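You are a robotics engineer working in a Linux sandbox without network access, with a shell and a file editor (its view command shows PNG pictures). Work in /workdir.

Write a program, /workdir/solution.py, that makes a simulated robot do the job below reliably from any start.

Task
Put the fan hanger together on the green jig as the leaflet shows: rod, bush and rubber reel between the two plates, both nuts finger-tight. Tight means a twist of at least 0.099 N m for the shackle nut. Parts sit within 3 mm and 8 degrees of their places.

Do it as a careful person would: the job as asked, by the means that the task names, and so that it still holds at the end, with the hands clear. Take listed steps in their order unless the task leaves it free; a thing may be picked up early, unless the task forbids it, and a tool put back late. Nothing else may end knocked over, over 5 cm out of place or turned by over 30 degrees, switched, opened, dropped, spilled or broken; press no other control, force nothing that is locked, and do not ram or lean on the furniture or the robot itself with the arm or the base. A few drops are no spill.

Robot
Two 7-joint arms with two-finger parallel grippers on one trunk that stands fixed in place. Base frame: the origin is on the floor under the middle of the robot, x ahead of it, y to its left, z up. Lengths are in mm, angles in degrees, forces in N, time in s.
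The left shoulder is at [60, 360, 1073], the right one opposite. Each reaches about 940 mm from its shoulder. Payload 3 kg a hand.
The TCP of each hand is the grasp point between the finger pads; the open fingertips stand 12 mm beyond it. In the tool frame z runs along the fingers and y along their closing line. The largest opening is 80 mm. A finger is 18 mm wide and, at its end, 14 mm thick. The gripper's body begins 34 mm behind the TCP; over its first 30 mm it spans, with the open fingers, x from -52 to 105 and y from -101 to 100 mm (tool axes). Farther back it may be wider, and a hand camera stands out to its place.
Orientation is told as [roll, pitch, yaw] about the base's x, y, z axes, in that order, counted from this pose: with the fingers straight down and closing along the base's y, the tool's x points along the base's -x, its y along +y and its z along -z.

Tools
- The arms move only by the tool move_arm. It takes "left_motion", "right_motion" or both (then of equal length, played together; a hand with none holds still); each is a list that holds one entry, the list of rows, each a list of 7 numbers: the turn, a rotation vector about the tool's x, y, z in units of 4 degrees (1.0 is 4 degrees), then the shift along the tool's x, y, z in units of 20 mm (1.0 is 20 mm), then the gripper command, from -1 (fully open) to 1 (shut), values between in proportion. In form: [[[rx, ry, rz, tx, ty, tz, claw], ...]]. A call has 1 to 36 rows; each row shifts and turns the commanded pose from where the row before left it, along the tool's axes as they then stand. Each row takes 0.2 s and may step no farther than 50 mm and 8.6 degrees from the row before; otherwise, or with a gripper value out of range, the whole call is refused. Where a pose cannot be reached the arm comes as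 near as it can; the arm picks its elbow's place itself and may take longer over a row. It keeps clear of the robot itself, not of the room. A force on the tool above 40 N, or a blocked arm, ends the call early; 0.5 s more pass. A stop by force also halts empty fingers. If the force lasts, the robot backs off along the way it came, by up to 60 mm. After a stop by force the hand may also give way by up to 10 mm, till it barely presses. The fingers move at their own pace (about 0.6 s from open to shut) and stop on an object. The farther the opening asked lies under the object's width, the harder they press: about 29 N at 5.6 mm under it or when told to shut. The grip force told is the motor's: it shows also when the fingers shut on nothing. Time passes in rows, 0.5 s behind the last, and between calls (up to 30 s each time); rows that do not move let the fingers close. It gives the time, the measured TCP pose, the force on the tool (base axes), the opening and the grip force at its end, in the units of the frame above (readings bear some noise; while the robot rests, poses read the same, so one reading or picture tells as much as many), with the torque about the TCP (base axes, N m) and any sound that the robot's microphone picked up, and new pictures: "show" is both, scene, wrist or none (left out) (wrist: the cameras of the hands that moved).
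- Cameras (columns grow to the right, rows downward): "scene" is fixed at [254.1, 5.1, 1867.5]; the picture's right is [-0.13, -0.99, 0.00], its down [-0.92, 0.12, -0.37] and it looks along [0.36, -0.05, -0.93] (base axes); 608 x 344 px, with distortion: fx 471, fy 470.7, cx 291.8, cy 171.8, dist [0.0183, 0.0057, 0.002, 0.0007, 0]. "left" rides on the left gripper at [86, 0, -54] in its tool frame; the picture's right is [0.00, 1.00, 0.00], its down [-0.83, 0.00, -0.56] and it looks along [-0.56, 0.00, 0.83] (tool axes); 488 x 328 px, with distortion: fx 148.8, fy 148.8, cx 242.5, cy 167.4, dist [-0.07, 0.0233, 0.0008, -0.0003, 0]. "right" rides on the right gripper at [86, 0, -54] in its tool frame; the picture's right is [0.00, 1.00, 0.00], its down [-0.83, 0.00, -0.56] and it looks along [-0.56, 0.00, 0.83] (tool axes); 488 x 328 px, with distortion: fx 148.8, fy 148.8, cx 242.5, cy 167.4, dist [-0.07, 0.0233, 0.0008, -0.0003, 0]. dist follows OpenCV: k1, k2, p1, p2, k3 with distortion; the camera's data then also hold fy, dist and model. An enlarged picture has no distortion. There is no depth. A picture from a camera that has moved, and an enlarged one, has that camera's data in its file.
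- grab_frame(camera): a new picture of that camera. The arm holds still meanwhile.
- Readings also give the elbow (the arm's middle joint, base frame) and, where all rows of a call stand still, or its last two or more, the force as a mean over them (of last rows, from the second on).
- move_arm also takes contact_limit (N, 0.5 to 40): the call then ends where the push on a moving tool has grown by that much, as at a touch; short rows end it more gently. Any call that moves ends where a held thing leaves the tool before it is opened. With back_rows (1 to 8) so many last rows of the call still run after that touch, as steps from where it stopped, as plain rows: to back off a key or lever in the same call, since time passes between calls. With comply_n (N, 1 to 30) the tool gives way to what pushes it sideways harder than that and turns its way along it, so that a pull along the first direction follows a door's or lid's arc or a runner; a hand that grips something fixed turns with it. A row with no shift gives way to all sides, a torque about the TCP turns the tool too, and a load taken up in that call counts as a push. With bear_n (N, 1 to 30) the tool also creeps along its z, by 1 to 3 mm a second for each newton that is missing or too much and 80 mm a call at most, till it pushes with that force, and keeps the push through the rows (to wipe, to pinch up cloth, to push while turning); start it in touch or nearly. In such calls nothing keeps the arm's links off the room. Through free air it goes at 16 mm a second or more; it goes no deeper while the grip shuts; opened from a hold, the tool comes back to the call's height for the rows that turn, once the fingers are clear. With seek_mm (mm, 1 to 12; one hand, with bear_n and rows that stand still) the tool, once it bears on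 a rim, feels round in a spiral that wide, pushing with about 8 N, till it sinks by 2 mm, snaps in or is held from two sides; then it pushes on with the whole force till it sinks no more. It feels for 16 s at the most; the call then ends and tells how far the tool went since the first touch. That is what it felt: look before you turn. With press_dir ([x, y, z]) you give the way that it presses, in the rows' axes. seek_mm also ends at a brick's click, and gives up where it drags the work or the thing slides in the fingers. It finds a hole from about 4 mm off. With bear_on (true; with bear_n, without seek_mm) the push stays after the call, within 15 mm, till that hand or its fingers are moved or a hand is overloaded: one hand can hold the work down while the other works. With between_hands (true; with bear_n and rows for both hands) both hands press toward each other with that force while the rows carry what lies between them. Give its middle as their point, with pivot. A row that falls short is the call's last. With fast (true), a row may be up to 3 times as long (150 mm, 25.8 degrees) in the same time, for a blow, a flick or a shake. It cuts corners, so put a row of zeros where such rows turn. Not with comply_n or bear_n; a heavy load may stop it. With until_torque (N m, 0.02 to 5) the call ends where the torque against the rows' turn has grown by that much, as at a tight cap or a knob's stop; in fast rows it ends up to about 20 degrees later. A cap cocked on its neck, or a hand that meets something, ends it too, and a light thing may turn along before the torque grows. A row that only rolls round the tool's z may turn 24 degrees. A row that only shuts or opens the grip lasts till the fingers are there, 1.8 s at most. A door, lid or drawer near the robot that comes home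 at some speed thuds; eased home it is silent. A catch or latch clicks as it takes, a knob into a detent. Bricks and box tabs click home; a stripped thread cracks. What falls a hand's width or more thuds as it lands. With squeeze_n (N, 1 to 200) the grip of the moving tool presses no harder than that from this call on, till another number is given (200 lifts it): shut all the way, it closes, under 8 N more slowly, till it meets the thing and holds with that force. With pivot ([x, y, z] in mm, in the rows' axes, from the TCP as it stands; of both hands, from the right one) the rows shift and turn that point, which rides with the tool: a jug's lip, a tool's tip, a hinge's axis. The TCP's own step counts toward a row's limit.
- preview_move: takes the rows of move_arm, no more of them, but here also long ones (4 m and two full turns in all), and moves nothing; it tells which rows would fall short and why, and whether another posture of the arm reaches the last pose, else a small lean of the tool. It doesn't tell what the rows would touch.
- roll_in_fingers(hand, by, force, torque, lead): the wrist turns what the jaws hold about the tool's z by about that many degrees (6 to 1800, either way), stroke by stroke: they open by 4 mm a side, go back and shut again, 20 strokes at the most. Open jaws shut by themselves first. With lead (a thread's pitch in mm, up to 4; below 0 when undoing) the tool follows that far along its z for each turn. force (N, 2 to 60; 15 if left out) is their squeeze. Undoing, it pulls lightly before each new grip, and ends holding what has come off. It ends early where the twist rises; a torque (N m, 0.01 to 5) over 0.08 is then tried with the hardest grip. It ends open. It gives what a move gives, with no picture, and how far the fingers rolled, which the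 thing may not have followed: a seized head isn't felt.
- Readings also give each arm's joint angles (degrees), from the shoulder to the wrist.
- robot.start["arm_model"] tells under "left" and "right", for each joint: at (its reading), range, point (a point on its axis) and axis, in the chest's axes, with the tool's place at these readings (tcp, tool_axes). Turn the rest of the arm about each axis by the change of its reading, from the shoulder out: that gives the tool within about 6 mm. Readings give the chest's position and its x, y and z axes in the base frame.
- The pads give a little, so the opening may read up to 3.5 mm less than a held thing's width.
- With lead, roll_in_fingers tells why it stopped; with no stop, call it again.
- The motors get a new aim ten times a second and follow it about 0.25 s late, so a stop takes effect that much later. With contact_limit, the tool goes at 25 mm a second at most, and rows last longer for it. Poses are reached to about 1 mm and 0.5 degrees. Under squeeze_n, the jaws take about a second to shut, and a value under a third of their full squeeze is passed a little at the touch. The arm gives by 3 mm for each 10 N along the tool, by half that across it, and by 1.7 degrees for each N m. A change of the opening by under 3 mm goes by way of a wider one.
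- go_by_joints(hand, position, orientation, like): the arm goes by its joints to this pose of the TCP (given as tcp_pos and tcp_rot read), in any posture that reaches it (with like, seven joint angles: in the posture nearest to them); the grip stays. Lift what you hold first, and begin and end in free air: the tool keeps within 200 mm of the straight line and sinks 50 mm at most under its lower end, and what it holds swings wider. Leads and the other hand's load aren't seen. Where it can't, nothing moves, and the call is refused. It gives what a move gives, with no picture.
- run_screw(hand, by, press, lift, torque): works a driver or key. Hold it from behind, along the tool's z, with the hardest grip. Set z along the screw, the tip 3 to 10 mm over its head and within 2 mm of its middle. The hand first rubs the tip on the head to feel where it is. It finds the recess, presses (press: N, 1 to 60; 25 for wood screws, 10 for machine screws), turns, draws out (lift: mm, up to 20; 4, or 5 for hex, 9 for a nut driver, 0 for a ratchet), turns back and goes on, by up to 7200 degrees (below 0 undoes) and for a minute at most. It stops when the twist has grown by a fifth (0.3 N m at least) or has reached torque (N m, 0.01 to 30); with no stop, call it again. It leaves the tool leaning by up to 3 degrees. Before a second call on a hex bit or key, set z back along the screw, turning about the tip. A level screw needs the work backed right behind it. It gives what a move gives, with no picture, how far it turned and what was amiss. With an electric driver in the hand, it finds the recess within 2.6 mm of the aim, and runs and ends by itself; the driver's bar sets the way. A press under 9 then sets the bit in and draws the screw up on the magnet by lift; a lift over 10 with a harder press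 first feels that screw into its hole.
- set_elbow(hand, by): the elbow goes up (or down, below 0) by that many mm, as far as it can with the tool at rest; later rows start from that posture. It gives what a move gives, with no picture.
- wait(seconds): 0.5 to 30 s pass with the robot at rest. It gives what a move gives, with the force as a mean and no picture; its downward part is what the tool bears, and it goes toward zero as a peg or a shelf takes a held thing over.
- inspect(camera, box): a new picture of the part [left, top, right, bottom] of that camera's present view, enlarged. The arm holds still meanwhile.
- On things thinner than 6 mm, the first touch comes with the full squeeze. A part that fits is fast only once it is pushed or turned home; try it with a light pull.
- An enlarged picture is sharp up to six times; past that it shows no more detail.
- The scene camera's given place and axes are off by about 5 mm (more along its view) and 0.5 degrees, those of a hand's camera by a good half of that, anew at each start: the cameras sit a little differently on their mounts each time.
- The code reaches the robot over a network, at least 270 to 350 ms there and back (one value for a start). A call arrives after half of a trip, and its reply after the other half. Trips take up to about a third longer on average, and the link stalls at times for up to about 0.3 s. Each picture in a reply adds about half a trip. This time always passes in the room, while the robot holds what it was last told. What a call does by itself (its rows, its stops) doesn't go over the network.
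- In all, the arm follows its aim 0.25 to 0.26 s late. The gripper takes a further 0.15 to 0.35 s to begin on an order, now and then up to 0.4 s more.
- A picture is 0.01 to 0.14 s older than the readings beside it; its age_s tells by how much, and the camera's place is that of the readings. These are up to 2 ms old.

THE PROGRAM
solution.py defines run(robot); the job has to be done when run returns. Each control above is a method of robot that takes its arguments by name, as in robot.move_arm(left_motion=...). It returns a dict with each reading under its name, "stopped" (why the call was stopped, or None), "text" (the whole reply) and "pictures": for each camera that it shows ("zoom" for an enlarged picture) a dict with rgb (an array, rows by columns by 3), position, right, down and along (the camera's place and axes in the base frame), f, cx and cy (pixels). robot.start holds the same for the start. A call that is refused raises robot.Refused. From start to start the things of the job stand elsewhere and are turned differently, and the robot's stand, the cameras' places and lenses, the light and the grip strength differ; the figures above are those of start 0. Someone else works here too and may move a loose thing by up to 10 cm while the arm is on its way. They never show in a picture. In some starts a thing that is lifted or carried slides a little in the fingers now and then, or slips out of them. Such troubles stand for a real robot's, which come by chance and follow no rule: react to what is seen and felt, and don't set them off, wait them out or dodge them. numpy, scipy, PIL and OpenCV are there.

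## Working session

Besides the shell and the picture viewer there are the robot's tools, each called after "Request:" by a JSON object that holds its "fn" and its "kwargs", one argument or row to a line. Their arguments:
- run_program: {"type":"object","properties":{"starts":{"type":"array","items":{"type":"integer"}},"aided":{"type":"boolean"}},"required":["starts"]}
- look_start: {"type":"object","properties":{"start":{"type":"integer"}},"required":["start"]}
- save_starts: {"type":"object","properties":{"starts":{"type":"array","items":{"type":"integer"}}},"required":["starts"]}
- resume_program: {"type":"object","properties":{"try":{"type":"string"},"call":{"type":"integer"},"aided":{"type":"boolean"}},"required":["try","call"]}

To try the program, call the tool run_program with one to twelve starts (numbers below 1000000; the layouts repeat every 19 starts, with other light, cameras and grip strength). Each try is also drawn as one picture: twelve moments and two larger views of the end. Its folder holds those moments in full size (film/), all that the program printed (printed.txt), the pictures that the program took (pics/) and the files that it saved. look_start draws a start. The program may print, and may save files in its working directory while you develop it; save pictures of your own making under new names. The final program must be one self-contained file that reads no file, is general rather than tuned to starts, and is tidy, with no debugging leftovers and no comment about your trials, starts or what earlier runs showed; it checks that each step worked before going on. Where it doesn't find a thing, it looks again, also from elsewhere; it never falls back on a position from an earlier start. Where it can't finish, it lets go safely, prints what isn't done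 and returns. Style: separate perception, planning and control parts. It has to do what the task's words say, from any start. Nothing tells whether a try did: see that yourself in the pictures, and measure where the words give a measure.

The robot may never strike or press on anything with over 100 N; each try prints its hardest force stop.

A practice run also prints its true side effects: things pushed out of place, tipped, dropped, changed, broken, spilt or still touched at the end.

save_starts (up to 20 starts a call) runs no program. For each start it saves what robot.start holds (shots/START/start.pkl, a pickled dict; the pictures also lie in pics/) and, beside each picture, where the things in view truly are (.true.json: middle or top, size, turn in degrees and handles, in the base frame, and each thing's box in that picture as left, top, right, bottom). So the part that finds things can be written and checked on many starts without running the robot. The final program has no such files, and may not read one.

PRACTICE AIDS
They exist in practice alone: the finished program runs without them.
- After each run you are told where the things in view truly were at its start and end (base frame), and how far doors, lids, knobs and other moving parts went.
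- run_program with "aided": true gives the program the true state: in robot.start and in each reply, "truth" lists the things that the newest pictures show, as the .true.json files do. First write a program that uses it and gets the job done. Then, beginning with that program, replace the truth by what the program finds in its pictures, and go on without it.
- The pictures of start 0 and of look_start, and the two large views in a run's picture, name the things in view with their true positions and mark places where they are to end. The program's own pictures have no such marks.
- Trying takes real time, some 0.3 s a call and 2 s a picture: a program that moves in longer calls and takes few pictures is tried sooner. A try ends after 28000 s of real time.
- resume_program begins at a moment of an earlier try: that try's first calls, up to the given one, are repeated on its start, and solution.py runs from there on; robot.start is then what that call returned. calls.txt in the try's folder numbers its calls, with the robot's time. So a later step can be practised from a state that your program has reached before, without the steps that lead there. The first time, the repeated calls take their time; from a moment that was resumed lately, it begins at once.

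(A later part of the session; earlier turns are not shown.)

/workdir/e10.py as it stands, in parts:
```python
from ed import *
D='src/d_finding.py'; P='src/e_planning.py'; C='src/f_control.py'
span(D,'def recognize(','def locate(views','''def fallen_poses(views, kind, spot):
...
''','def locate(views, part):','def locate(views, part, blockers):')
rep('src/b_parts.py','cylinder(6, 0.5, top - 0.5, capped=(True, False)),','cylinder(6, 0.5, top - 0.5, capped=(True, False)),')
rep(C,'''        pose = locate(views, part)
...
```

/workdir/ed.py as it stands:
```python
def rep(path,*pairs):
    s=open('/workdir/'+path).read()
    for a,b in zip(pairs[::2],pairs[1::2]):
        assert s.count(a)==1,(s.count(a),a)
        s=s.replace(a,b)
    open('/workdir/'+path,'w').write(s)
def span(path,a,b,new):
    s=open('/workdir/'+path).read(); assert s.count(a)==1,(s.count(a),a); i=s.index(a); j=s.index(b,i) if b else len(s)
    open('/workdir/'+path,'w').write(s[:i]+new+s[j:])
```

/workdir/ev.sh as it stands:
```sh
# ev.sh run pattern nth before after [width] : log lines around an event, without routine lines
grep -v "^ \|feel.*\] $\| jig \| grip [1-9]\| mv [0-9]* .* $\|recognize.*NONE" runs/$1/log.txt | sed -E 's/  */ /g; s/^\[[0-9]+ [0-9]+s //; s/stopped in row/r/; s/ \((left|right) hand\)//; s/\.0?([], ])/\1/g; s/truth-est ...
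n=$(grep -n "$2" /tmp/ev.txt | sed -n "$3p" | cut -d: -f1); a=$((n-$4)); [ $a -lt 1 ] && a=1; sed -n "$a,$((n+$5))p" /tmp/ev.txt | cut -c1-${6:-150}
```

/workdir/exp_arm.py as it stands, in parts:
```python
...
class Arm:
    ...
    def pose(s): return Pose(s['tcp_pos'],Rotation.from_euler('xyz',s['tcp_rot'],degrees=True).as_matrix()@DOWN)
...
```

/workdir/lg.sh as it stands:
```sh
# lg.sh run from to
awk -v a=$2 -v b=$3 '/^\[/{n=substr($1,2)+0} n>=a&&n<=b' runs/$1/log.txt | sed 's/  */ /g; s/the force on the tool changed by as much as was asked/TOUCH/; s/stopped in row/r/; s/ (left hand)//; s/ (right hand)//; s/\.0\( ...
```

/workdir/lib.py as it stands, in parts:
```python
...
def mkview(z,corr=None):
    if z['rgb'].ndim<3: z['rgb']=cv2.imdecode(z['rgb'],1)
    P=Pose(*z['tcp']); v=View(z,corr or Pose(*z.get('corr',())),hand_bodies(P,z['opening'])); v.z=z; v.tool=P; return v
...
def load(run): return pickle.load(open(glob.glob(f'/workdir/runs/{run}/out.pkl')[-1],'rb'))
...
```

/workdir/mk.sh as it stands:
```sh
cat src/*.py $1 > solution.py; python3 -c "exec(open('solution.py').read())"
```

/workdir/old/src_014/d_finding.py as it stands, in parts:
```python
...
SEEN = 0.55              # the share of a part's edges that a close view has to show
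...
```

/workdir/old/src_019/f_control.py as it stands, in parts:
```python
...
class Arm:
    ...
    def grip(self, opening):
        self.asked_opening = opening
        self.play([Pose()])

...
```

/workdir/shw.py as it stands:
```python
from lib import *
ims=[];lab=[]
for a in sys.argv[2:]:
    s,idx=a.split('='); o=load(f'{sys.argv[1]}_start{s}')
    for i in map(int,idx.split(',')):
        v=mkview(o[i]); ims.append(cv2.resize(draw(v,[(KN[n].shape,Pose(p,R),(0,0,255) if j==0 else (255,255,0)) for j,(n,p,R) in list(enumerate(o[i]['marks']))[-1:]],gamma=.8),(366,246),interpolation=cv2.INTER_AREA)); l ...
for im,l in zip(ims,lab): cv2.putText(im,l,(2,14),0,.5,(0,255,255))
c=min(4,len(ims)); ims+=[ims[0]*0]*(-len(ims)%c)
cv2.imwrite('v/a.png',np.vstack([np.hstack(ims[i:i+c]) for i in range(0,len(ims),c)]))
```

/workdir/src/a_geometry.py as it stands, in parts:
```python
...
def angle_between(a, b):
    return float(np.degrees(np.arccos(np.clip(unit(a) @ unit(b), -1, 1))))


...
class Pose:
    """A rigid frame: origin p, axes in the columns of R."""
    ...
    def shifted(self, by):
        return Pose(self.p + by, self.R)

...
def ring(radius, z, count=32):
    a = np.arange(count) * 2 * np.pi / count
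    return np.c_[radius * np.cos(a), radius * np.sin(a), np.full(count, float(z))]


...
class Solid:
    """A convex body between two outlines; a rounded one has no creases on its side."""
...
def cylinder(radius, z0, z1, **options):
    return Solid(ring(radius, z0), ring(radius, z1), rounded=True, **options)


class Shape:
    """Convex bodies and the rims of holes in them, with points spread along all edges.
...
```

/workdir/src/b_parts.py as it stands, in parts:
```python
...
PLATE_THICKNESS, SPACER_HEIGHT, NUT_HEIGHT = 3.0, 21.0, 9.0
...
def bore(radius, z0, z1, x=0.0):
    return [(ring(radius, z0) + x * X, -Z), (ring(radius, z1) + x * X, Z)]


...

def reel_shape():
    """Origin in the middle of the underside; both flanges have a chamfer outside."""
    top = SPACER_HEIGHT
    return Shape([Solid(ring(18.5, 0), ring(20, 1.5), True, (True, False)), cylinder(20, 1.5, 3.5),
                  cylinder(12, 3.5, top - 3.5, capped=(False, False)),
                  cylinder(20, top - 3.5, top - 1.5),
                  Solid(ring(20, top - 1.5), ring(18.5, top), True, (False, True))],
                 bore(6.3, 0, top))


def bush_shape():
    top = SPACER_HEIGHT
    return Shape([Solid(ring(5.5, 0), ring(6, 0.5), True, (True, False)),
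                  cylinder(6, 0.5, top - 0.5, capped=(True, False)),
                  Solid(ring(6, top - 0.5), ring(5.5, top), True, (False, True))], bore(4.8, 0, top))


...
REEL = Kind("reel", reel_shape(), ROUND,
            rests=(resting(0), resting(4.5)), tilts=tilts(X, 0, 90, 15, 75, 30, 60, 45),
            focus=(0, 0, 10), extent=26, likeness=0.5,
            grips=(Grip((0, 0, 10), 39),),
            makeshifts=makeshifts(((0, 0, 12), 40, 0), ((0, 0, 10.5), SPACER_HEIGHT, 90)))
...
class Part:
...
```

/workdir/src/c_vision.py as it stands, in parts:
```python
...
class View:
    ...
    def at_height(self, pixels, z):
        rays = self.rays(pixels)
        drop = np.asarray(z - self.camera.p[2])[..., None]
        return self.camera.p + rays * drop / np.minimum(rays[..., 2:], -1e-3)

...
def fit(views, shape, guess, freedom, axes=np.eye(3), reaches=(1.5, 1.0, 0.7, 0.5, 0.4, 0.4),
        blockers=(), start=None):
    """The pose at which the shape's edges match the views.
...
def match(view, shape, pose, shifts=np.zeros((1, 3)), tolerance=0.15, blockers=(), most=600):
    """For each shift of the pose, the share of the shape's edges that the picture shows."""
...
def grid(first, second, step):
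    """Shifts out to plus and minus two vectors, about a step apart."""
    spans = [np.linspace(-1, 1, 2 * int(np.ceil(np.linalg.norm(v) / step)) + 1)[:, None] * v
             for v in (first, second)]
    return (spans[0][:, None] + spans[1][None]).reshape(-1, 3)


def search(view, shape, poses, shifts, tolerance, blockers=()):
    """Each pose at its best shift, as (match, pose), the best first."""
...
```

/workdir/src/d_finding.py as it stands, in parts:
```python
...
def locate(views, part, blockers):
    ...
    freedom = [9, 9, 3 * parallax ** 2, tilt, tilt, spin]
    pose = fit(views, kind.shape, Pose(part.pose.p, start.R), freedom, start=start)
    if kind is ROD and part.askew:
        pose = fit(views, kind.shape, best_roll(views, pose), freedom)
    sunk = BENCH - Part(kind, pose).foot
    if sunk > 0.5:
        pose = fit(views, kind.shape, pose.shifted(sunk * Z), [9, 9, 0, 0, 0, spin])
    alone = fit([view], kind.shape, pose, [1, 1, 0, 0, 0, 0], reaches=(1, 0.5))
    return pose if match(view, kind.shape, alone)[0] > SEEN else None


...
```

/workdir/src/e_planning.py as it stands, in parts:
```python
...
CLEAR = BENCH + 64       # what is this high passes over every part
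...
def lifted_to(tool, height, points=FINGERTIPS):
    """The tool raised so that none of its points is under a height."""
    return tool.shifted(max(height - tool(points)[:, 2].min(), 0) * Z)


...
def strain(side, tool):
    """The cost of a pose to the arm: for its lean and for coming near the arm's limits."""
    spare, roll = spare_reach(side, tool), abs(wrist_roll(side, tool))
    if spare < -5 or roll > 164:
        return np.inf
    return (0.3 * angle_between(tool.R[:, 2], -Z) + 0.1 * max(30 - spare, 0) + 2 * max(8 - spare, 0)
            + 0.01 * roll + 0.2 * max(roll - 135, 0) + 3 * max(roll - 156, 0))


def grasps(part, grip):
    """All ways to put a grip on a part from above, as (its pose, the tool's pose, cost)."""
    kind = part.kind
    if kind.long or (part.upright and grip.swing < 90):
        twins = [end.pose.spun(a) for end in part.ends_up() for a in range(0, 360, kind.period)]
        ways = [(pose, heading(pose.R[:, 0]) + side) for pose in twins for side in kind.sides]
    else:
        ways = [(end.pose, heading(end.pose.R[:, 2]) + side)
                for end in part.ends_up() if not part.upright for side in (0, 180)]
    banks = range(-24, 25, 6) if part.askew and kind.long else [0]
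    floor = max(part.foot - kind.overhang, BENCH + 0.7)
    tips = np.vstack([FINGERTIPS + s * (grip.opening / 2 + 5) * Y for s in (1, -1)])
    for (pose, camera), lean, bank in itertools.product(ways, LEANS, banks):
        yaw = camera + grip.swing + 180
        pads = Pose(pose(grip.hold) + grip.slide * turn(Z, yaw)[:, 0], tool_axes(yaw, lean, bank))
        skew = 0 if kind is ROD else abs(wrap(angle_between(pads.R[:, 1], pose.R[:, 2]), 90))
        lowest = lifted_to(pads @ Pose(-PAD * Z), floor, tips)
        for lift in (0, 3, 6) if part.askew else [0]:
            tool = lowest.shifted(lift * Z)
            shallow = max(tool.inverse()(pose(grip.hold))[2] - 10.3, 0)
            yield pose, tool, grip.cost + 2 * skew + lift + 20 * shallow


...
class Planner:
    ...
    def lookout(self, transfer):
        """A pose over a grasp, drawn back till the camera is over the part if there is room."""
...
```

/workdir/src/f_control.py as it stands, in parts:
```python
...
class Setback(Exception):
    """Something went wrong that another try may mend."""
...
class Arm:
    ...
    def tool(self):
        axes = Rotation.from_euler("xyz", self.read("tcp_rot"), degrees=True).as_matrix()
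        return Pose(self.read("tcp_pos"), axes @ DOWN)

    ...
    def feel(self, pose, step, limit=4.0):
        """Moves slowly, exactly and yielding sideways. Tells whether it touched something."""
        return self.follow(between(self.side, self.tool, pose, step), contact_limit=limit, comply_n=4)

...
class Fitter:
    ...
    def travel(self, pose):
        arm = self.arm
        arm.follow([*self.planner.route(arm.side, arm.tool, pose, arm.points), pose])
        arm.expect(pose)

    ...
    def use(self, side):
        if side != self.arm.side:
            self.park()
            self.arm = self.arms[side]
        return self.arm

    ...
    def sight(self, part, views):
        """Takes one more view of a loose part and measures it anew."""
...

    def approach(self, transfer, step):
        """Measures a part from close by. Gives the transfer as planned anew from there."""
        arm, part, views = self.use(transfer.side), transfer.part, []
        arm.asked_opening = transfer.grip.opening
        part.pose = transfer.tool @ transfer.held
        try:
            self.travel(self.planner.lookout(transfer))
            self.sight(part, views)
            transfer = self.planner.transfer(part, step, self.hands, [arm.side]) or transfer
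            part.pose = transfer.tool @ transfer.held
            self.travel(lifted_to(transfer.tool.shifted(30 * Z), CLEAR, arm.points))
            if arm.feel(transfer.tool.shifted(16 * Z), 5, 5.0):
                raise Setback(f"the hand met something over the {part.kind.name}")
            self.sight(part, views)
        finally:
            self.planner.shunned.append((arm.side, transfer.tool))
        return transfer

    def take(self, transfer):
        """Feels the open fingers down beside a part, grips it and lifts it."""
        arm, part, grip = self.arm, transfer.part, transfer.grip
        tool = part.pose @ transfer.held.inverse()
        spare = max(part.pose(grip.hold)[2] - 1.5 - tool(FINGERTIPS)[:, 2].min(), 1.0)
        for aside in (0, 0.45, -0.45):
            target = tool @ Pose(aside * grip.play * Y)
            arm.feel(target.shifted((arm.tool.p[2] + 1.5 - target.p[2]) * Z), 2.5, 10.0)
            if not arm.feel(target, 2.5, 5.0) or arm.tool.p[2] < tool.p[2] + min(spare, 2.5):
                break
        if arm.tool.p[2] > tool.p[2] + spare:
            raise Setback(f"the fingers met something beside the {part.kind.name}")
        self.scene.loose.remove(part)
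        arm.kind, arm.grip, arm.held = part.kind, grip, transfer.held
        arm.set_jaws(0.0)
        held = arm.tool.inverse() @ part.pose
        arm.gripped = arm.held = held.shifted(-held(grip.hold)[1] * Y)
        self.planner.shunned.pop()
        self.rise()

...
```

View /workdir/v/a.png

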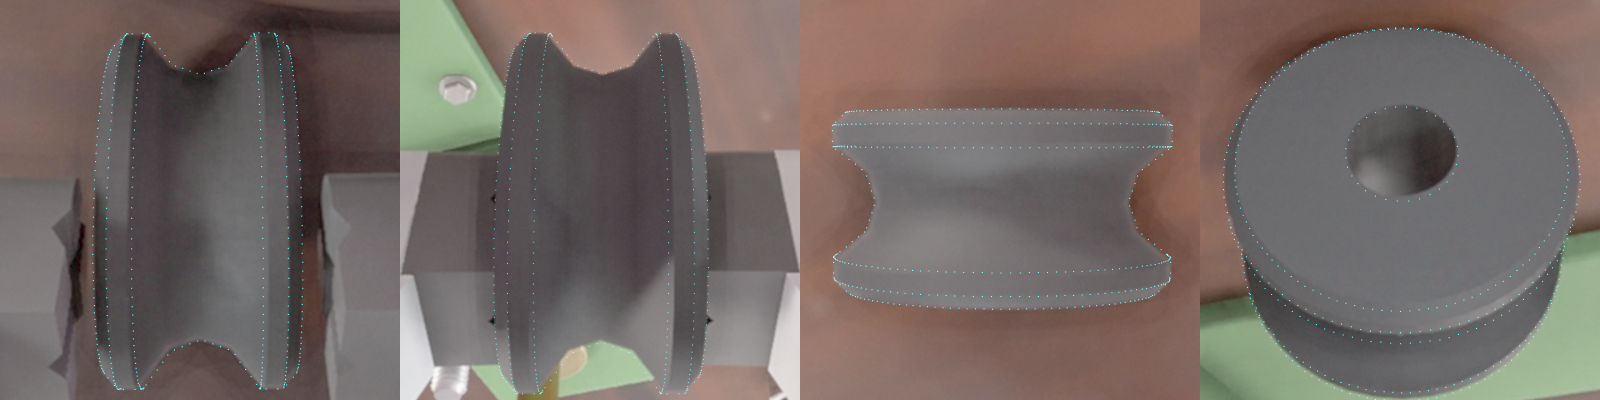

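```bash
cd /workdir && python3 - <<'E'
from ed import *
span('src/b_parts.py','def reel_shape():','def bush_shape():','''def reel_shape():
    """Origin in the middle of the underside; a groove between two flanges, chamfered outside."""
    def half(face, inward):
        def circle(radius, depth):
            return ring(radius, face + inward * depth)

        return [Solid(circle(18.5, 0), circle(20, 1.5), True, (True, False)),
                Solid(circle(20, 1.5), circle(20, 3.5), True),
                Solid(circle(20, 3.5), circle(16.2, 7), True, (False, False)),
                Solid(circle(16.2, 7), circle(15, SPACER_HEIGHT / 2), True, (False, False))]

    return Shape(half(0, 1) + half(SPACER_HEIGHT, -1), bore(6.3, 0, SPACER_HEIGHT))


''')
rep('src/d_finding.py',"match(view, kind.shape, alone)[0] > SEEN else","match(view, kind.shape, alone)[0] > min(SEEN, 0.8 * kind.likeness) else")
E
cat > t38.py <<'E'
from lib import *
top=21
OLD=Shape([Solid(ring(18.5, 0), ring(20, 1.5), True, (True, False)), cylinder(20, 1.5, 3.5),cylinder(12, 3.5, top - 3.5, capped=(False, False)),cylinder(20, top - 3.5, top - 1.5),Solid(ring(20, top - 1.5), ring(18.5, top), True, (False, True))],bore(6.3, 0, top))
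R=[];F=[]
for run in sorted(glob.glob('runs/022_*')):
    o=load(os.path.basename(run))
    for z in o:
        if z['marks'] and z['marks'][-1][0]=='reel':
            v=mkview(z); P=Pose(*z['marks'][-1][1:]); r=[]
            for sh in (OLD,REEL.shape):
                Q=fit([v],sh,P,[2,2,.5,1,1,.2]); r+=[match(v,sh,Q)[0],*Q(REEL.middle)]
            R.append([Part(REEL,P).tilt,r[0],r[4],np.linalg.norm(np.subtract(r[1:4],r[5:]))])
        elif z['marks'] and z['marks'][-1][0] in('nut','bolt','rod') and len(F)<400 and np.random.rand()<.3:
            v=mkview(z); P=Pose(v.at_height(v.size/2,810)-10*Z); P=search(v,REEL.shape,[P],grid(9*X,9*Y,.7),.4)[0][1]; F.append(match(v,REEL.shape,fit([v],REEL.shape,P,[9,9,0,0,0,0]))[0])
R=np.array(R); 
for m in (R[:,0]<40,R[:,0]>=40): print(m.sum(),np.percentile(R[m,1:],[0,10,50,100],axis=0).T)
print(np.percentile(F,[50,90,99,100]))
E
python3 t38.py;  sh lg.sh 022_start135 250 470 200 | grep -v "feel.*\] $\| jig \| grip [1-9]\| plan.*NONE\|changes\|LOOK\|recog.*NONE" | awk '/feel/{if(f)next;f=1} !/feel/{f=0} 1' | grep -A70 "STEP upper" | head -64
```

```text
52 [[0.5  0.64 0.72 0.84]
 [0.51 0.67 0.73 0.84]
 [0.   0.   0.   0.03]]
22 [[0.32 0.41 0.58 0.71]
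 [0.38 0.52 0.66 0.78]
 [0.   0.   0.08 0.67]]
[0.16 0.28 0.33 0.61]
[260 664s p101] STEP upper plate
[260 664s p101] plan 0.6s plate left direct cost 26 [611.3 296.1 822.5] yaw -99 lean 0 
[262 669s p102] locate plate [611.52 296.22 816. ][-0. 0. 81.4] moved [0.19 0.13 -0. ] [0.92] truth-est [-0.5 -0.2 -0.5] yaw -98.0 tilt 0
[262 669s p102] plan 0.1s plate left direct cost 23 [611.5 296.2 822.5] yaw -99 lean 0 
[265 674s p103] locate plate [611.43 295.97 815.4 ][-0. 0. 81.4] moved [-0.09 -0.25 -0.6 ] [0.89] truth-est [-0.4 0. 0.1] yaw -98.0 tilt 0
[268 680s p103] grip 0.0 24.9 27.3 jump [0.1 -0.1 0.3] F [-0.2 0.4 1.1]
[269 682s p103] DROP plate 5 11
[271 687s p103] let go, mouth [691.67 73.23 872.79]
[272 688s p103] SETBACK the plate is not in the fingers
[282 700s p110] recognize 38s plate [689. 151. 810.] [672.49 150.16 799.39][0. 0.1 13.1] tilt 0 [0.98, 0.98] truth-est [-0.5 -0.2 0.1] yaw -167.0 tilt 0
[282 700s p110] STEP upper plate
[282 700s p110] plan 2.6s plate left relay [556. 144. 800.] cost 72 [671.1 156. 812.7] yaw -77 lean 0 ((0, 0, 2.5), 90, -6)
[284 735s p111] locate plate [672.1 149.94 800.06][0. 0.1 13.1] moved [-0.39 -0.23 0.67] [0.99] truth-est [-0.1 0.1 -0.6] yaw -167.0 tilt 0
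[284 735s p111] plan 2.4s plate left relay [556. 144. 800.] cost 59 [670.7 155.8 812.7] yaw -77 lean 0 ((0, 0, 2.5), 90, -6)
[287 743s p112] locate plate [671.97 149.86 799.75][-0.3 -0.2 13.1] moved [-0.13 -0.07 -0.31] [0.92] truth-est [0. 0.1 -0.2] yaw -167.0 tilt 0
[290 749s p112] grip 0.0 76.4 26.4 jump [-0.2 -0.2 -0.3] F [-0.1 -0.2 1.3]
[292 754s p112] mv 10 [586.8, 150.5, 878.7] [-0.1, -0.6, -44.3] F [0.2, 0.5, 0.5] [-0.03, -0.07, -0.01] o 17.2 r 8: the held thing left the tool
[292 754s p112] let go, mouth [590.58 146.79 866.15]
[293 755s p112] SETBACK the plate is not in the fingers
[303 765s p119] recognize 38s plate [572. 119. 810.] [583.78 142.45 799.17][ 5.1 0.2 -111.6] tilt 5 [0.97, 0.97] truth-est [-0.7 -0.5 0.3] yaw -112.0 tilt 0
[303 765s p119] STEP upper plate
[303 765s p119] plan 0.9s plate left direct cost 40 [583.6 142.5 812.7] yaw -112 lean 0 
[305 801s p120] locate plate [583.66 142.84 801.27][-5.1 -0.2 68.3] moved [-0.12 0.39 2.1 ] [0.9] truth-est [-0.5 -0.9 -1.8] yaw -112.0 tilt 0
[305 801s p120] plan 0.4s plate left direct cost 22 [583.4 142.9 812.7] yaw -112 lean 0 
[308 807s p121] locate plate [583.39 142.63 800.04][-0.1 0. 68.4] moved [-0.27 -0.2 -1.23] [0.93] truth-est [-0.4 -0.6 -0.5] yaw -112.0 tilt 0
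[310 812s p121] feel [584.9 142.1 814.4] yaw -112 lean -0 err [0.8 -0.3 3. ] F [0.2 0. 1.2] TOUCH
[314 817s p121] SETBACK the fingers met something beside the plate
[324 830s p128] recognize 38s plate [572. 118. 810.] [583.6 142.47 799.42][ 4.9 0. -111.6] tilt 5 [0.97, 0.97] truth-est [-0.5 -0.5 0.1] yaw -112.0 tilt 0
[324 830s p128] STEP upper plate
[324 830s p128] plan 0.9s plate left direct cost 35 [583.4 142.5 812.7] yaw 68 lean 0 
[326 865s p129] locate plate [583.37 141.83 801.12][ 4.9 0. -111.7] moved [-0.23 -0.64 1.7 ] [0.94] truth-est [-0.2 0.1 -1.6] yaw -112.0 tilt 0
[326 865s p129] plan 0.4s plate left direct cost 23 [583.2 141.9 812.7] yaw 68 lean 0 
[329 871s p130] locate plate [583.47 141.97 800.31][ 1.1 -0.1 -111.4] moved [0.1 0.13 -0.81] [0.93] truth-est [-0.4 0. -0.8] yaw -112.0 tilt 0
[331 875s p130] feel [583.9 141.5 814.2] yaw 69 lean -0 err [-0.1 -0.3 2.3] F [-0.1 -0.4 0.8] TOUCH
[335 880s p130] SETBACK the fingers met something beside the plate
[345 892s p137] recognize 37s plate [573. 120. 810.] [583.58 142.53 799.55][ 5.2 0.2 -111.6] tilt 5 [0.97, 0.97] truth-est [-0.5 -0.6 -0. ] yaw -112.0 tilt 0
[345 892s p137] STEP upper plate
[345 892s p137] plan 0.9s plate right direct cost 37 [583.4 142.6 812.7] yaw 68 lean 0 
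[348 934s p138] locate plate [582.82 141.75 801.29][ 5.2 0.2 -111.6] moved [-0.76 -0.77 1.74] [0.9] truth-est [0.3 0.2 -1.8] yaw -112.0 tilt 0
[348 934s p138] plan 0.3s plate right direct cost 23 [582.6 141.8 812.7] yaw 68 lean 0 
[351 940s p139] locate plate [582.85 142.1 800.12][ 0.5 0. -111.6] moved [0.03 0.34 -1.17] [0.94] truth-est [0.2 -0.1 -0.6] yaw -112.0 tilt 0
[353 944s p139] feel [584.8 140.1 814.7] yaw 68 lean -0 err [1.3 -1.8 3.2] F [-0.5 0.2 1. ] TOUCH
[357 949s p139] SETBACK the fingers met something beside the plate
[368 968s p146] recognize 38s plate [572. 119. 810.] [583.9 142.51 798.38][ 5.3 0.5 -111.5] tilt 5 [0.97, 0.97] truth-est [-0.8 -0.5 1.1] yaw -112.0 tilt 0
[368 968s p146] STEP upper plate
[368 968s p146] plan 1.0s plate right direct cost 77 [583.7 142.6 812.7] yaw -112 lean 0 
[372 1011s p147] locate plate [583.58 143.13 801.42][-5.3 -0.5 68.5] moved [-0.32 0.62 3.04] [0.92] truth-est [-0.4 -1.2 -1.9] yaw -112.0 tilt 0
[372 1011s p147] plan 0.7s plate right direct cost 39 [583.6 143.8 814.1] yaw -112 lean -10 
[375 1018s p148] locate plate [583.27 143.08 800.39][1.3 0.2 68.7] moved [-0.31 -0.05 -1.03] [0.82] truth-est [-0.3 -1.1 -0.9] yaw -112.0 tilt 0
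[377 1022s p148] feel [585.9 143. 816.9] yaw -111 lean -11 err [1.2 -0.4 3.9] F [-0.2 0. 1.7] TOUCH
[381 1027s p148] SETBACK the fingers met something beside the plate
[393 1049s p155] recognize 37s plate [572. 119. 810.] [583.95 142.35 799.58][11.7 0.4 -111.6] tilt 12 [0.97, 0.96] truth-est [-0.7 -0.5 -0. ] yaw -112.0 tilt 0
[393 1049s p155] STEP upper plate
[393 1049s p155] plan 1.6s plate left direct cost 86 [584.5 145.2 815.5] yaw 68 lean 45 
[395 1085s p156] locate plate [583.93 142.36 802.81][11.7 0.4 -111.7] moved [-0.02 0.02 3.24] [0.87] truth-est [-0.6 -0.5 -3.3] yaw -112.0 tilt 0
[395 1085s p156] plan 0.8s plate left direct cost 50 [584.2 144.4 815.6] yaw 68 lean 30 
[398 1092s p157] locate plate [583.53 141.99 800.9 ][ 1.8 -1. -111.7] moved [-0.4 -0.37 -1.91] [0.98] truth-est [-0.5 -0. -1.4] yaw -112.0 tilt 0
[400 1096s p157] feel [586.7 144.7 819.8] yaw 68 lean 31 err [0.7 1.2 6.3] F [-0.2 -0.2 0.8] TOUCH
[404 1101s p157] SETBACK the fingers met something beside the plate
[414 1114s p164] recognize 37s plate [572. 118. 810.] [583.57 142.6 799.04][-2.1 -0.1 68.4] tilt 2 [0.97, 0.97] truth-est [-0.5 -0.6 0.5] yaw -112.0 tilt 0
[414 1114s p164] STEP upper plate
[414 1114s p164] plan 1.0s plate left direct cost 73 [582.4 140. 815.5] yaw -112 lean 45 
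[416 1151s p165] locate plate [583.6 142.97 800.55][-2.1 -0.1 68.3] moved [0.03 0.36 1.5 ] [0.98] truth-est [-0.5 -1. -1. ] yaw -112.0 tilt 0
[416 1151s p165] plan 0.8s plate left direct cost 49 [582.5 140.4 815.5] yaw -112 lean 45 
```

```bash
cd /workdir && sh lg.sh 022_start135 308 314; sh lg.sh 022_start135 329 335;  sh lg.sh 022_start135 351 357; sh lg.sh 022_start135 417 424; python3 shw.py 022 135=120,121,130,139; sh ev.sh 022_start136 "DROP plate" 1 0 75 170 | grep -v "LOOK\|changes\|STEP"
```

```text
[308 807s p121] locate plate [583.39 142.63 800.04][-0.1 0. 68.4] moved [-0.27 -0.2 -1.23] [0.93] truth-est [-0.4 -0.6 -0.5] yaw -112.0 tilt 0
[309 809s p121] feel [583.9 143. 829.5] yaw -111 lean 0 err [-0.2 0.6 -0.6] F [-0.4 -0.7 0.6] 
[310 812s p121] feel [584.9 142.1 814.4] yaw -112 lean -0 err [0.8 -0.3 3. ] F [0.2 0. 1.2] TOUCH
[311 813s p121] feel [584.6 141.8 815.8] yaw -112 lean -0 err [-0.3 -0.3 -0.1] F [-0.3 -0.1 0.1] 
[312 814s p121] feel [585. 141.4 814.8] yaw -111 lean -0 err [0.1 -0.7 3.4] F [-1.5 -0.2 0.8] TOUCH
[313 815s p121] feel [582.8 142.9 816.3] yaw -111 lean -0 err [-0.6 0.2 0. ] F [-0.1 -0.4 -0.8] 
[314 817s p121] feel [583.6 142.7 814.7] yaw -112 lean -0 err [0.2 0. 3.2] F [-0.5 0. 0.5] TOUCH
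[314 817s p121] SETBACK the fingers met something beside the plate
[329 871s p130] locate plate [583.47 141.97 800.31][ 1.1 -0.1 -111.4] moved [0.1 0.13 -0.81] [0.93] truth-est [-0.4 0. -0.8] yaw -112.0 tilt 0
[330 873s p130] feel [584.2 141.5 830.4] yaw 69 lean 0 err [0.2 -0.3 -0.1] F [-0.4 -0.1 0.5] 
[331 875s p130] feel [583.9 141.5 814.2] yaw 69 lean -0 err [-0.1 -0.3 2.3] F [-0.1 -0.4 0.8] TOUCH
[332 876s p130] feel [583.1 142.1 815.3] yaw 69 lean -0 err [-0.2 0. -0.4] F [-0.1 -0.5 0.9] 
[333 878s p130] feel [583.4 142. 814. ] yaw 69 lean 0 err [0.1 -0.1 2.1] F [0.7 -1.1 -0.1] TOUCH
[334 879s p130] feel [584.7 141.9 815.1] yaw 69 lean 0 err [-0.1 0.4 -0.4] F [-1. -0.7 0.7] 
[335 880s p130] feel [585.2 141.7 814.2] yaw 69 lean 0 err [0.4 0.2 2.4] F [-1.3 0.4 3.7] 
[335 880s p130] SETBACK the fingers met something beside the plate
[351 940s p139] locate plate [582.85 142.1 800.12][ 0.5 0. -111.6] moved [0.03 0.34 -1.17] [0.94] truth-est [0.2 -0.1 -0.6] yaw -112.0 tilt 0
[352 941s p139] feel [582.4 142.8 830.2] yaw 69 lean 0 err [-1.1 0.9 -0.6] F [0.4 0.3 0.1] 
[353 944s p139] feel [584.8 140.1 814.7] yaw 68 lean -0 err [1.3 -1.8 3.2] F [-0.5 0.2 1. ] TOUCH
[354 945s p139] feel [583.3 142.3 816.1] yaw 68 lean -0 err [0.5 0.1 -0.1] F [0.6 0.1 -0.8] 
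[355 946s p139] feel [583. 142.1 814.7] yaw 68 lean -0 err [0.2 -0.1 3.1] F [-0.1 1.1 -0.4] TOUCH
[356 947s p139] feel [584.7 141.8 815.7] yaw 68 lean -0 err [0.4 0.2 -0.5] F [-0.1 0.4 0.2] 
[357 949s p139] feel [585. 141.8 814.9] yaw 68 lean 0 err [0.7 0.2 3.5] F [-0.3 -0.4 0.2] TOUCH
[357 949s p139] SETBACK the fingers met something beside the plate
[418 1157s p165] feel [582.5 140.2 831.9] yaw -112 lean 45 err [0. -0.2 0.4] F [-0.3 1.2 0.2] 
[419 1157s p166] locate plate [583.46 143.07 801.05][-0.3 -1.5 68.3] moved [-0.14 0.1 0.51] [0.98] truth-est [-0.4 -1. -1.6] yaw -112.0 tilt 0
[420 1159s p166] feel [582.4 140. 833.3] yaw -111 lean 46 err [-0.2 0. -0.1] F [1.1 -0.3 -0.9] 
[421 1161s p166] feel [583. 140.2 815.9] yaw -111 lean 46 err [0.4 0.2 -0.1] F [-0.5 0.5 0.7] 
[422 1163s p166] grip 0.0 25.3 27.1 jump [-0.1 -0.1 -0.1] F [0. 0.5 0.3]
[424 1168s p166] hover [691.4 72.5 883.7] yaw -90 lean 45 o 25.3
p80] DROP plate 5 9
p80] let go, mouth [638.29 74.75 871.23]
p80] SETBACK the plate is not in the fingers
p86] recognize 37s plate [549 77 810] [559.12 102.48 797.55][-8.2 2.7 71.6] tilt 9 [0.94, 0.98] d [-0.9 0.4 2 ] yaw -108 tilt 180
p86] plan 1.6s plate left relay [468 184 800] cost 81 [562.2 101.6 815.7] yaw -198 lean 38 ((0, 0, 2.5), 90, -6)
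p87] locate plate [558.62 102.64 803.2 ][ 8.2 -2.7 -107.8] moved [-0.5 0.16 5.65] [0.94] d [-0.4 0.2 -3.7] yaw -108 tilt 180
p87] plan 0.4s plate left direct cost 21 [557.9 103 815.6] yaw -108 lean 0 
p88] locate plate [558.22 102.8 800.16][0.3 0.2 72.1] moved [-0.4 0.16 -3.04] [0.88] d [-0.2 0.2 -0.7] yaw -108 tilt 180
p88] feel [559.8 101.7 821.5] yaw -108 lean 2 err [0.7 -0.4 8.9] F [-0.5 -0.9 1.3] TOUCH
p88] feel [560 101.4 820.8] yaw -108 lean 3 err [0.1 -0.4 8.3] F [-1.4 -0.9 0.6] TOUCH
p88] feel [558.5 102.6 817.1] yaw -108 lean 3 err [0.2 0.3 4.5] F [-1.5 -0.3 0.9] TOUCH
p88] SETBACK the fingers met something beside the plate
p95] recognize 39s plate [549 81 810] [558.57 102.82 798.99][-2.1 -0.1 72.2] tilt 2 [0.98, 0.97] d [-0.5 0.2 0.5] yaw -108 tilt 180
p95] plan 1.5s plate right direct cost 90 [558.5 102.8 812.7] yaw 72 lean 0 
p96] locate plate [557.33 101.92 800.5 ][ 2.1 0.1 -107.9] moved [-1.25 -0.89 1.52] [0.96] d [0.7 1.1 -1 ] yaw -108 tilt 180
p96] plan 0.5s plate right direct cost 68 [556.8 102.1 815.6] yaw 72 lean 0 
p97] locate plate [557.32 101.87 800.14][ 0.4 0.1 -107.8] moved [-0 -0.05 -0.36] [0.93] d [0.7 1.1 -0.6] yaw -108 tilt 180
p97] let go, mouth [557.38 102.38 800.65]
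p97] SETBACK the plate is not in the fingers
p104] recognize 40s plate [542 84 810] [551.58 105.69 798.56][-2.6 0.2 73.8] tilt 3 [0.98, 0.97] d [-0.5 -0.7 0.9] yaw -106 tilt 180
p104] plan 1.6s plate left direct cost 93 [551.5 105.7 812.7] yaw 74 lean 0 
p105] locate plate [551.21 105.33 800.68][ 2.6 -0.2 -106.2] moved [-0.37 -0.36 2.11] [0.95] d [-0.1 -0.4 -1.2] yaw -106 tilt 180
p105] plan 0.9s plate left direct cost 70 [550.7 105.5 815.6] yaw 74 lean 0 
p106] locate plate [551.05 105.39 800.04][ 0.1 0 -106.4] moved [-0.17 0.06 -0.64] [0.92] d [-0 -0.4 -0.5] yaw -106 tilt 180
p106] let go, mouth [551.09 105.55 800.22]
p106] SETBACK the plate is not in the fingers
p113] recognize 40s plate [554 81 810] [563.6 102.19 798.9 ][-2 0 73.1] tilt 2 [0.98, 0.97] d [-0.5 -0.2 0.6] yaw -107 tilt 180
p113] plan 1.9s plate left relay [468 184 800] cost 58 [569.9 123.3 815.6] yaw 73 lean 30 ((-26, 0, 2.5), 0, -6)
p114] locate plate [562.77 101.95 800.47][ 2 -0 -107] moved [-0.83 -0.24 1.57] [0.98] d [0.3 0 -1 ] yaw -107 tilt 180
p114] plan 1.6s plate left relay [468 184 800] cost 48 [562.7 102 812.7] yaw -17 lean 0 ((0, 0, 2.5), 90, 0)
p115] locate plate [562.67 101.94 800.16][-0.6 -0 73 ] moved [-0.1 -0.01 -0.32] [0.88] d [0.3 0.1 -0.7] yaw -107 tilt 180
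p115] SETBACK the fingers met something beside the plate
p122] recognize 40s plate [553 81 810] [563.97 102.09 798.48][-2.5 0 73 ] tilt 2 [0.98, 0.97] d [-0.9 -0.1 1 ] yaw -107 tilt 180
p122] plan 1.9s plate left relay [468 184 800] cost 63 [570.4 123.6 815.7] yaw 73 lean 38 ((-26, 0, 2.5), 0, -6)
p123] locate plate [562.88 101.96 800.57][ 2.5 -0 -107.1] moved [-1.09 -0.13 2.1 ] [0.98] d [0.2 0 -1.1] yaw -107 tilt 180
p123] plan 1.8s plate left relay [468 184 800] cost 55 [555.1 77.1 812.7] yaw -107 lean 0 ((-26, 0, 2.5), 0, 0)
p124] locate plate [562.78 102.02 800.05][0.2 0 72.9] moved [-0.09 0.06 -0.52] [0.91] d [0.2 -0 -0.5] yaw -107 tilt 180
p124] feel [556 76.9 820.6] yaw -107 lean -0 err [0.4 -0.1 8.4] F [-0.7 1.3 0.2] TOUCH
p124] feel [557.7 76 821.1] yaw -107 lean -0 err [1.2 -0.7 9 ] F [0 -0.1 -0.1] TOUCH
p124] feel [554.9 76.8 820.8] yaw -107 lean -0 err [0.3 -0.5 8.6] F [0.8 0 -0.1] TOUCH
p124] SETBACK the fingers met something beside the plate
p130] SHORT left [537.8 233.1 1058.3] yaw 0 lean 0 want [541.4 234.2 1060 ] yaw 0 lean 0 261.7963567635015 59.647844296372284 [-89.4 26.3 110.1 128.6 -27.6 64 36 ]
p131] recognize 39s plate [554 81 810] [563.69 102.36 799.03][ 1.7 0.1 -106.9] tilt 2 [0.98, 0.96] d [-0.6 -0.4 0.5] yaw -107 tilt 180
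p131] plan 1.9s plate left relay [468 184 800] cost 57 [570 123.4 815.6] yaw 73 lean 30 ((-26, 0, 2.5), 0, -6)
p131] SHORT left [578.4 147.2 881.9] yaw 73 lean 30 want [576.4 144.1 878.9] yaw 73 lean 30 243.9347197431959 130.139383488019 [-41.8 36.8 58.5 125.1 -1.8 36.9 86.3]
p132] locate plate [562.97 101.93 800.42][ 1.7 0.1 -107.1] moved [-0.73 -0.43 1.39] [0.98] d [0.1 0.1 -0.9] yaw -107 tilt 180
p132] plan 1.6s plate left relay [468 184 800] cost 54 [569.3 123 815.6] yaw 73 lean 30 ((-26, 0, 2.5), 0, -6)
p133] locate plate [562.95 101.91 800.83][ 1 -1.1 -107.1] moved [-0.01 -0.02 0.41] [0.98] d [0.1 0.1 -1.3] yaw -107 tilt 180
p133] feel [569.4 122.3 815.2] yaw 73 lean 31 err [-0.2 -0.9 -0.4] F [0.7 0.5 -1 ] TOUCH
p133] grip 0 25.4 27.8 jump [0.1 0 0 ] F [0 -0.5 0.1]
p133] hover [463.2 163.3 883 ] yaw -100 lean 30 o 25.4
p134] held plate d [-0.42 0.1 -1.21] [0.42 -0.42 -0.27] [0.95] d [-0.4 -0.5 0.4] yaw 80 tilt 178
p134] feel [464.4 162.4 815.3] yaw -100 lean 31 err [0.4 -0.3 11.5] F [0 -0.9 0.6] TOUCH
p134] let go, mouth [468.41 183.72 799.49]
p134] plan 0.2s plate left direct cost 9 [468 184 812.7] yaw -100 lean 0 
p135] locate plate [468.62 183.8 800 ][-0 -0 79.9] moved [0.62 -0.2 -0 ] [0.98] d [-0.6 -0.8 -0.5] yaw 80 tilt 180
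p135] plan 0.1s plate left direct cost 9 [468.6 183.8 812.7] yaw -100 lean 0 
p136] locate plate [468.54 183.64 799.52][0 -0 79.9] moved [-0.08 -0.16 -0.48] [0.93] d [-0.5 -0.6 -0 ] yaw 80 tilt 180
```

View /workdir/v/a.png

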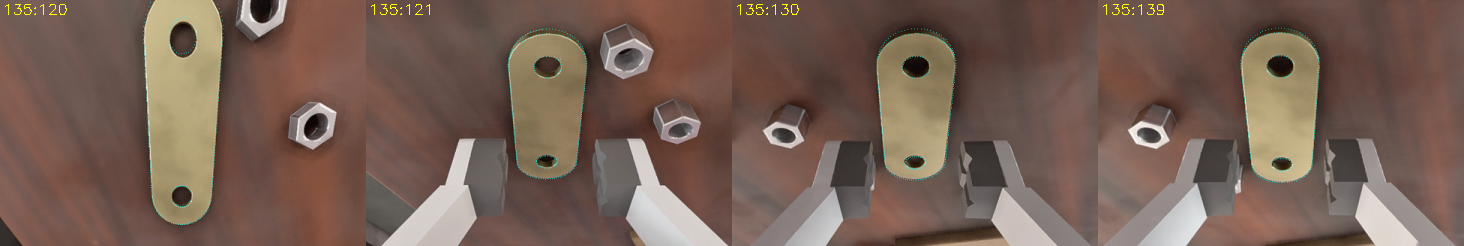

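```bash
cd /workdir && for r in runs/022_start13[4-7] runs/022_start12[46]; do echo $r; grep -B1 "grip 0.0" $r/log.txt | grep -A1 "feel \[[0-9.]* [-0-9.]* 81[1-4]" | sed -E 's/ +/ /g; s/jump.*//' | grep -v '^--' | paste - - | cut -c1-190; done
```

```text
runs/022_start134
[117 288s p50] feel [528.5 -155.6 814.9] yaw 17 lean 0 err [0.1 -0.5 -0.1] F [0. -0.3 0.3] 	[118 289s p50] grip 0.0 11.2 22.4 
[247 634s p97] feel [494.2 28. 812.7] yaw 17 lean 0 err [-0.2 0.4 0.1] F [-0.4 0.9 0.7] 	[248 636s p97] grip 0.0 12.8 22.1 
[304 791s p113] feel [427.7 119.8 812.4] yaw -61 lean 0 err [-0.4 0.1 -0.3] F [0.5 -0.4 -0.6] 	[305 793s p113] grip 0.0 12.5 21.8 
[388 941s p130] feel [514.6 95.9 812.6] yaw -30 lean 0 err [-0.1 -0.6 0. ] F [-0.9 -0.8 0. ] 	[389 943s p130] grip 0.0 12.6 21.7 
runs/022_start135
[168 443s p71] feel [650. 190.7 813.3] yaw -58 lean -1 err [0.5 0.8 0.5] F [-0.2 0.6 0.6] 	[169 444s p71] grip 0.0 25.0 27.2 
[207 531s p83] feel [689.8 -236.7 813.9] yaw -25 lean -0 err [-0.7 0.1 -0.1] F [-0.3 -0.3 0.1] 	[208 533s p83] grip 0.0 38.1 26.8 
[289 747s p112] feel [670. 155. 812.6] yaw -77 lean -0 err [-0.5 -0.8 0.2] F [-0.3 1.3 0.3] 	[290 749s p112] grip 0.0 76.4 26.4 
[440 1196s p172] feel [618.1 164.1 812.4] yaw -54 lean -0 err [-0.3 -0.3 -0.2] F [-0.7 -0.1 1.1] 	[441 1198s p172] grip 0.0 12.6 26.9 
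[486 1300s p192] feel [573.6 129.9 813.6] yaw -53 lean -4 err [0.9 0.2 0.6] F [0.2 -0.5 1. ] 	[487 1302s p192] grip 0.0 12.1 27.1 
[570 1456s p209] feel [628.7 125.2 812.4] yaw -43 lean 0 err [-0.5 -0.2 -0.2] F [-0.4 0.3 0.3] 	[571 1457s p209] grip 0.0 12.5 26.9 
runs/022_start136
[150 353s p59] feel [619.5 -221.9 814.1] yaw 83 lean -0 err [-0.2 -0.2 0.6] F [0.3 0.1 0.4] 	[151 355s p59] grip 0.0 39.1 28.6 
[346 928s p136] feel [468.4 183.3 812.3] yaw -100 lean -0 err [-0.1 -0.3 0.1] F [0.4 0.2 0. ] 	[347 929s p136] grip 0.0 25.2 28.2 
[365 962s p142] feel [483. 113.5 812.8] yaw -21 lean 0 err [-0.4 -0.1 -0.2] F [1. -0.3 0.6] 	[366 963s p142] grip 0.0 12.7 28.1 
[385 1006s p149] feel [732.4 122.9 812.8] yaw -18 lean 1 err [0.5 0.6 -0.1] F [-0.6 0.1 -0.4] 	[386 1007s p149] grip 0.0 12.5 28.3 
[469 1163s p166] feel [525.2 138.3 813.5] yaw -62 lean 0 err [-0.4 0.7 0.5] F [0.8 -0.6 0.8] 	[470 1165s p166] grip 0.0 12.1 28.4 
[490 1213s p174] feel [526.4 137.1 812.9] yaw -61 lean -3 err [0. 0.3 -0.1] F [0.4 -0.1 0.5] 	[491 1214s p174] grip 0.0 12.4 28.4 
runs/022_start137
[133 371s p55] feel [811.7 -278.2 814.4] yaw 56 lean -10 err [-0.2 0. -0.3] F [0.3 -0.4 -0.2] 	[134 373s p55] grip 0.0 11.9 21.4 
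[187 498s p77] feel [715. -267.1 814.1] yaw -198 lean -10 err [0.3 0.7 -0.2] F [0.5 -0.8 -0.2] 	[188 500s p77] grip 0.0 39.6 20.7 
[524 1129s p140] feel [714.9 46.9 812.7] yaw -40 lean -0 err [0.8 0.4 0.1] F [-1.1 0.8 0.7] 	[525 1130s p140] grip 0.0 12.6 21.0 
runs/022_start124
[136 351s p56] feel [612.8 79.6 812.9] yaw -160 lean 0 err [0.7 -0.2 0.6] F [-0.3 0.3 0.2] 	[137 352s p56] grip 0.0 25.4 21.0 
[175 434s p68] feel [756.2 -288.2 814.3] yaw -42 lean 0 err [-0. 0.1 0.3] F [-0.6 0.8 -0.8] 	[176 436s p68] grip 0.0 39.6 21.1 
[255 612s p95] feel [675.1 130.4 812.8] yaw -90 lean 0 err [-0.2 0.6 0.1] F [-0.4 -0.7 -0.4] 	[256 613s p95] grip 0.0 12.6 21.0 
[358 808s p118] feel [721.1 143.7 812.7] yaw -28 lean -0 err [-0.3 0.9 -0.1] F [0.4 0.6 0. ] 	[359 809s p118] grip 0.0 12.5 21.3 
[392 902s p127] feel [628. 79.8 813.6] yaw -42 lean 0 err [0.1 -0.1 0.6] F [0.8 0.6 -0.4] 	[393 904s p127] grip 0.0 12.7 21.3 
runs/022_start126
[178 471s p70] feel [683.9 -6.1 813.2] yaw -3 lean 2 err [-0.1 -0.8 0.5] F [0. 0.3 0.6] 	[179 472s p70] grip 0.0 10.6 26.0 
[228 592s p82] feel [756.1 -299.5 813.6] yaw -28 lean 0 err [0. -0.8 -0.4] F [0.4 -0.6 0.5] 	[229 594s p82] grip 0.0 39.5 25.7 
[310 825s p112] feel [657.1 -29.3 812.6] yaw 5 lean 0 err [-1. 0.6 -0.4] F [0.3 0.6 0.4] 	[311 826s p112] grip 0.0 12.4 26.6 
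[409 1015s p133] feel [689.8 -54.1 814.6] yaw -0 lean -10 err [-0.1 0.3 0.2] F [-0.1 0.4 0.2] 	[410 1017s p133] grip 0.0 12.6 25.3 
```

```bash
cd /workdir && python3 - <<'E'
from ed import *
span('src/f_control.py','    def approach(self, transfer, step):','    def take(self, transfer):','''    def approach(self, transfer, step):
        """Measures a part from close by. Gives the transfer as planned anew from there."""
        arm, part, views = self.use(transfer.side), transfer.part, []
        arm.asked_opening, part.pose = transfer.grip.opening, transfer.tool @ transfer.held
        try:
            self.travel(self.planner.lookout(transfer))
            self.sight(part, views)
            for _ in range(2):
                transfer = self.planner.transfer(part, step, self.hands, [arm.side]) or transfer
                planned = transfer.tool @ transfer.held
                arm.asked_opening, part.pose = transfer.grip.opening, planned
                self.travel(lifted_to(transfer.tool.shifted(30 * Z), CLEAR, arm.points))
                if arm.feel(transfer.tool.shifted(16 * Z), 5, 5.0):
                    raise Setback(f"the hand met something over the {part.kind.name}")
                self.sight(part, views)
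                if angle_between(part.pose.R[:, 2], planned.R[:, 2]) < 2:
                    break
        finally:
            self.planner.shunned.append((arm.side, transfer.tool))
        return transfer

''')
rep('src/e_planning.py','''            yield pose, tool, grip.cost + 2 * skew + lift + 20 * shallow
''','''            if not lift or tool(tips)[:, 2].min() < pose(grip.hold)[2] - 0.5:
                yield pose, tool, grip.cost + 2 * skew + lift + 20 * shallow
''')
E
sh ev.sh 022_start134 "fell short" 1 8 8 200; sh ev.sh 022_start137 "not where" 1 8 6 200
```

```text
p105] recognize 8s nut [534 35 810] [533.05 38.3 806.79][-89.2 -0.4 -84.8] tilt 89 [0.81, 0.8] d [-0.5 -0.7 -0.9] yaw -84 tilt 90
p105] STEP outer nut
p105] plan 9.3s nut left relay [476 152 803.26] cost 44 [533 38.3 815.8] yaw 5 lean -23 
p106] locate nut [541.69 38.75 806.91][90.8 -0.4 -85.6] moved [-0.32 -0.37 -0 ] [0.85] d [-0.2 -0.4 -0.9] yaw -84 tilt 90
p106] plan 5.0s nut left relay [460 128 803.26] cost 44 [532.7 38.1 815.8] yaw 4 lean -23 
p107] locate nut [541.8 38.6 806.24][90.3 -1.1 -85.4] moved [0.11 -0.15 -0.68] [0.82] d [-0.3 -0.2 -0.2] yaw -84 tilt 90
p107] grip 0 14.2 22 jump [0.1 0 0 ] F [0.7 0.8 0.1]
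p107] SHORT left [462.4 123 882.1] yaw -193 lean 42 want [455.5 130.7 881.8] yaw -210 lean 48 443.64729673171405 -135.48933190007216 [-83.9 -26.2 121.1 161.8 -0.3 -32.5 -145.3]
p107] SETBACK the left arm fell short
p107] hover [464.4 155.7 882 ] yaw -60 lean -22 o 14.2
p108] held nut d [0.02 -0.15 0.6 ] [0.17 -0.12 -0.21] [0.79] d [0.3 0.4 0.3] yaw 92 tilt 90
p108] feel [465.6 156.1 815 ] yaw -60 lean -22 err [-0.2 -0.1 12.1] F [0.1 -0.2 0.9] TOUCH
p108] let go, mouth [470.04 148.03 806.68]
p108] STEP outer nut
p108] plan 10.2s nut left relay [428 120 803.27] cost 42 [465.7 156 815.6] yaw -60 lean -23 
p109] locate nut [470.54 148.03 806.54][90 -0.6 -150.2] moved [0.29 -0.08 -0 ] [0.86] d [-0.3 0.1 -0.5] yaw -6 tilt 90
p109] plan 4.8s nut left relay [428 120 803.27] cost 42 [466 155.9 815.6] yaw -60 lean -23 
p55] LOOK FOR bush [798 -111 825] [812 -278 810] [790 2 816]
p56] changes [804 -175]
p61] recognize 6s bush [804 -175 810] [804.53 -174.67 805.61][-0.1 0.1 -2.2] tilt 0 [0.9, 0.9] d [-0.5 -0.4 -1.1] yaw 143 tilt 0
p61] STEP bush
p61] plan 6.4s bush right direct cost 26 [804.2 -174 824.6] yaw -62 lean -10 
p62] locate bush [804.51 -174.89 805.61][0.2 0.1 113.8] moved [-0.01 -0.22 -0 ] [0.85] d [-0.5 -0.1 -1.1] yaw 143 tilt 0
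p62] plan 3.3s bush right direct cost 23 [804.3 -174.2 824.6] yaw -66 lean -10 
p63] locate bush NONE [804.51 -174.89 805.61][0.2 0.1 113.8] [([786, -112, 815], 137, 0)]
p63] SETBACK the bush is not where it was seen
p63] LOOK FOR bush [804 -174 825] [805 -175 816] [790 2 816]
p64] changes [789 -111] [882 -441]
p69] recognize 6s bush [789 -111 810] [786.57 -111.38 804.7 ][-0.1 -1.2 2.3] tilt 1 [0.88, 0.91] d [-0.4 -0.6 -0.2] yaw 137 tilt 0
p69] STEP bush
p69] plan 6.5s bush right direct cost 28 [785.9 -112 823.6] yaw 62 lean -10 
p70] locate bush [785.75 -112.03 804.7 ][ 1.1 0.5 -121.7] moved [-0.83 -0.65 -0 ] [0.79] d [0.5 0 -0.2] yaw 137 tilt 0
```

```bash
cd /workdir && python3 - <<'E'
from ed import *
rep('src/e_planning.py',"if spare < -5 or roll > 164:","if not -5 < spare < 390 or roll > 164:")
E
sh mk.sh dbg.py
```

```text
(no output)
```

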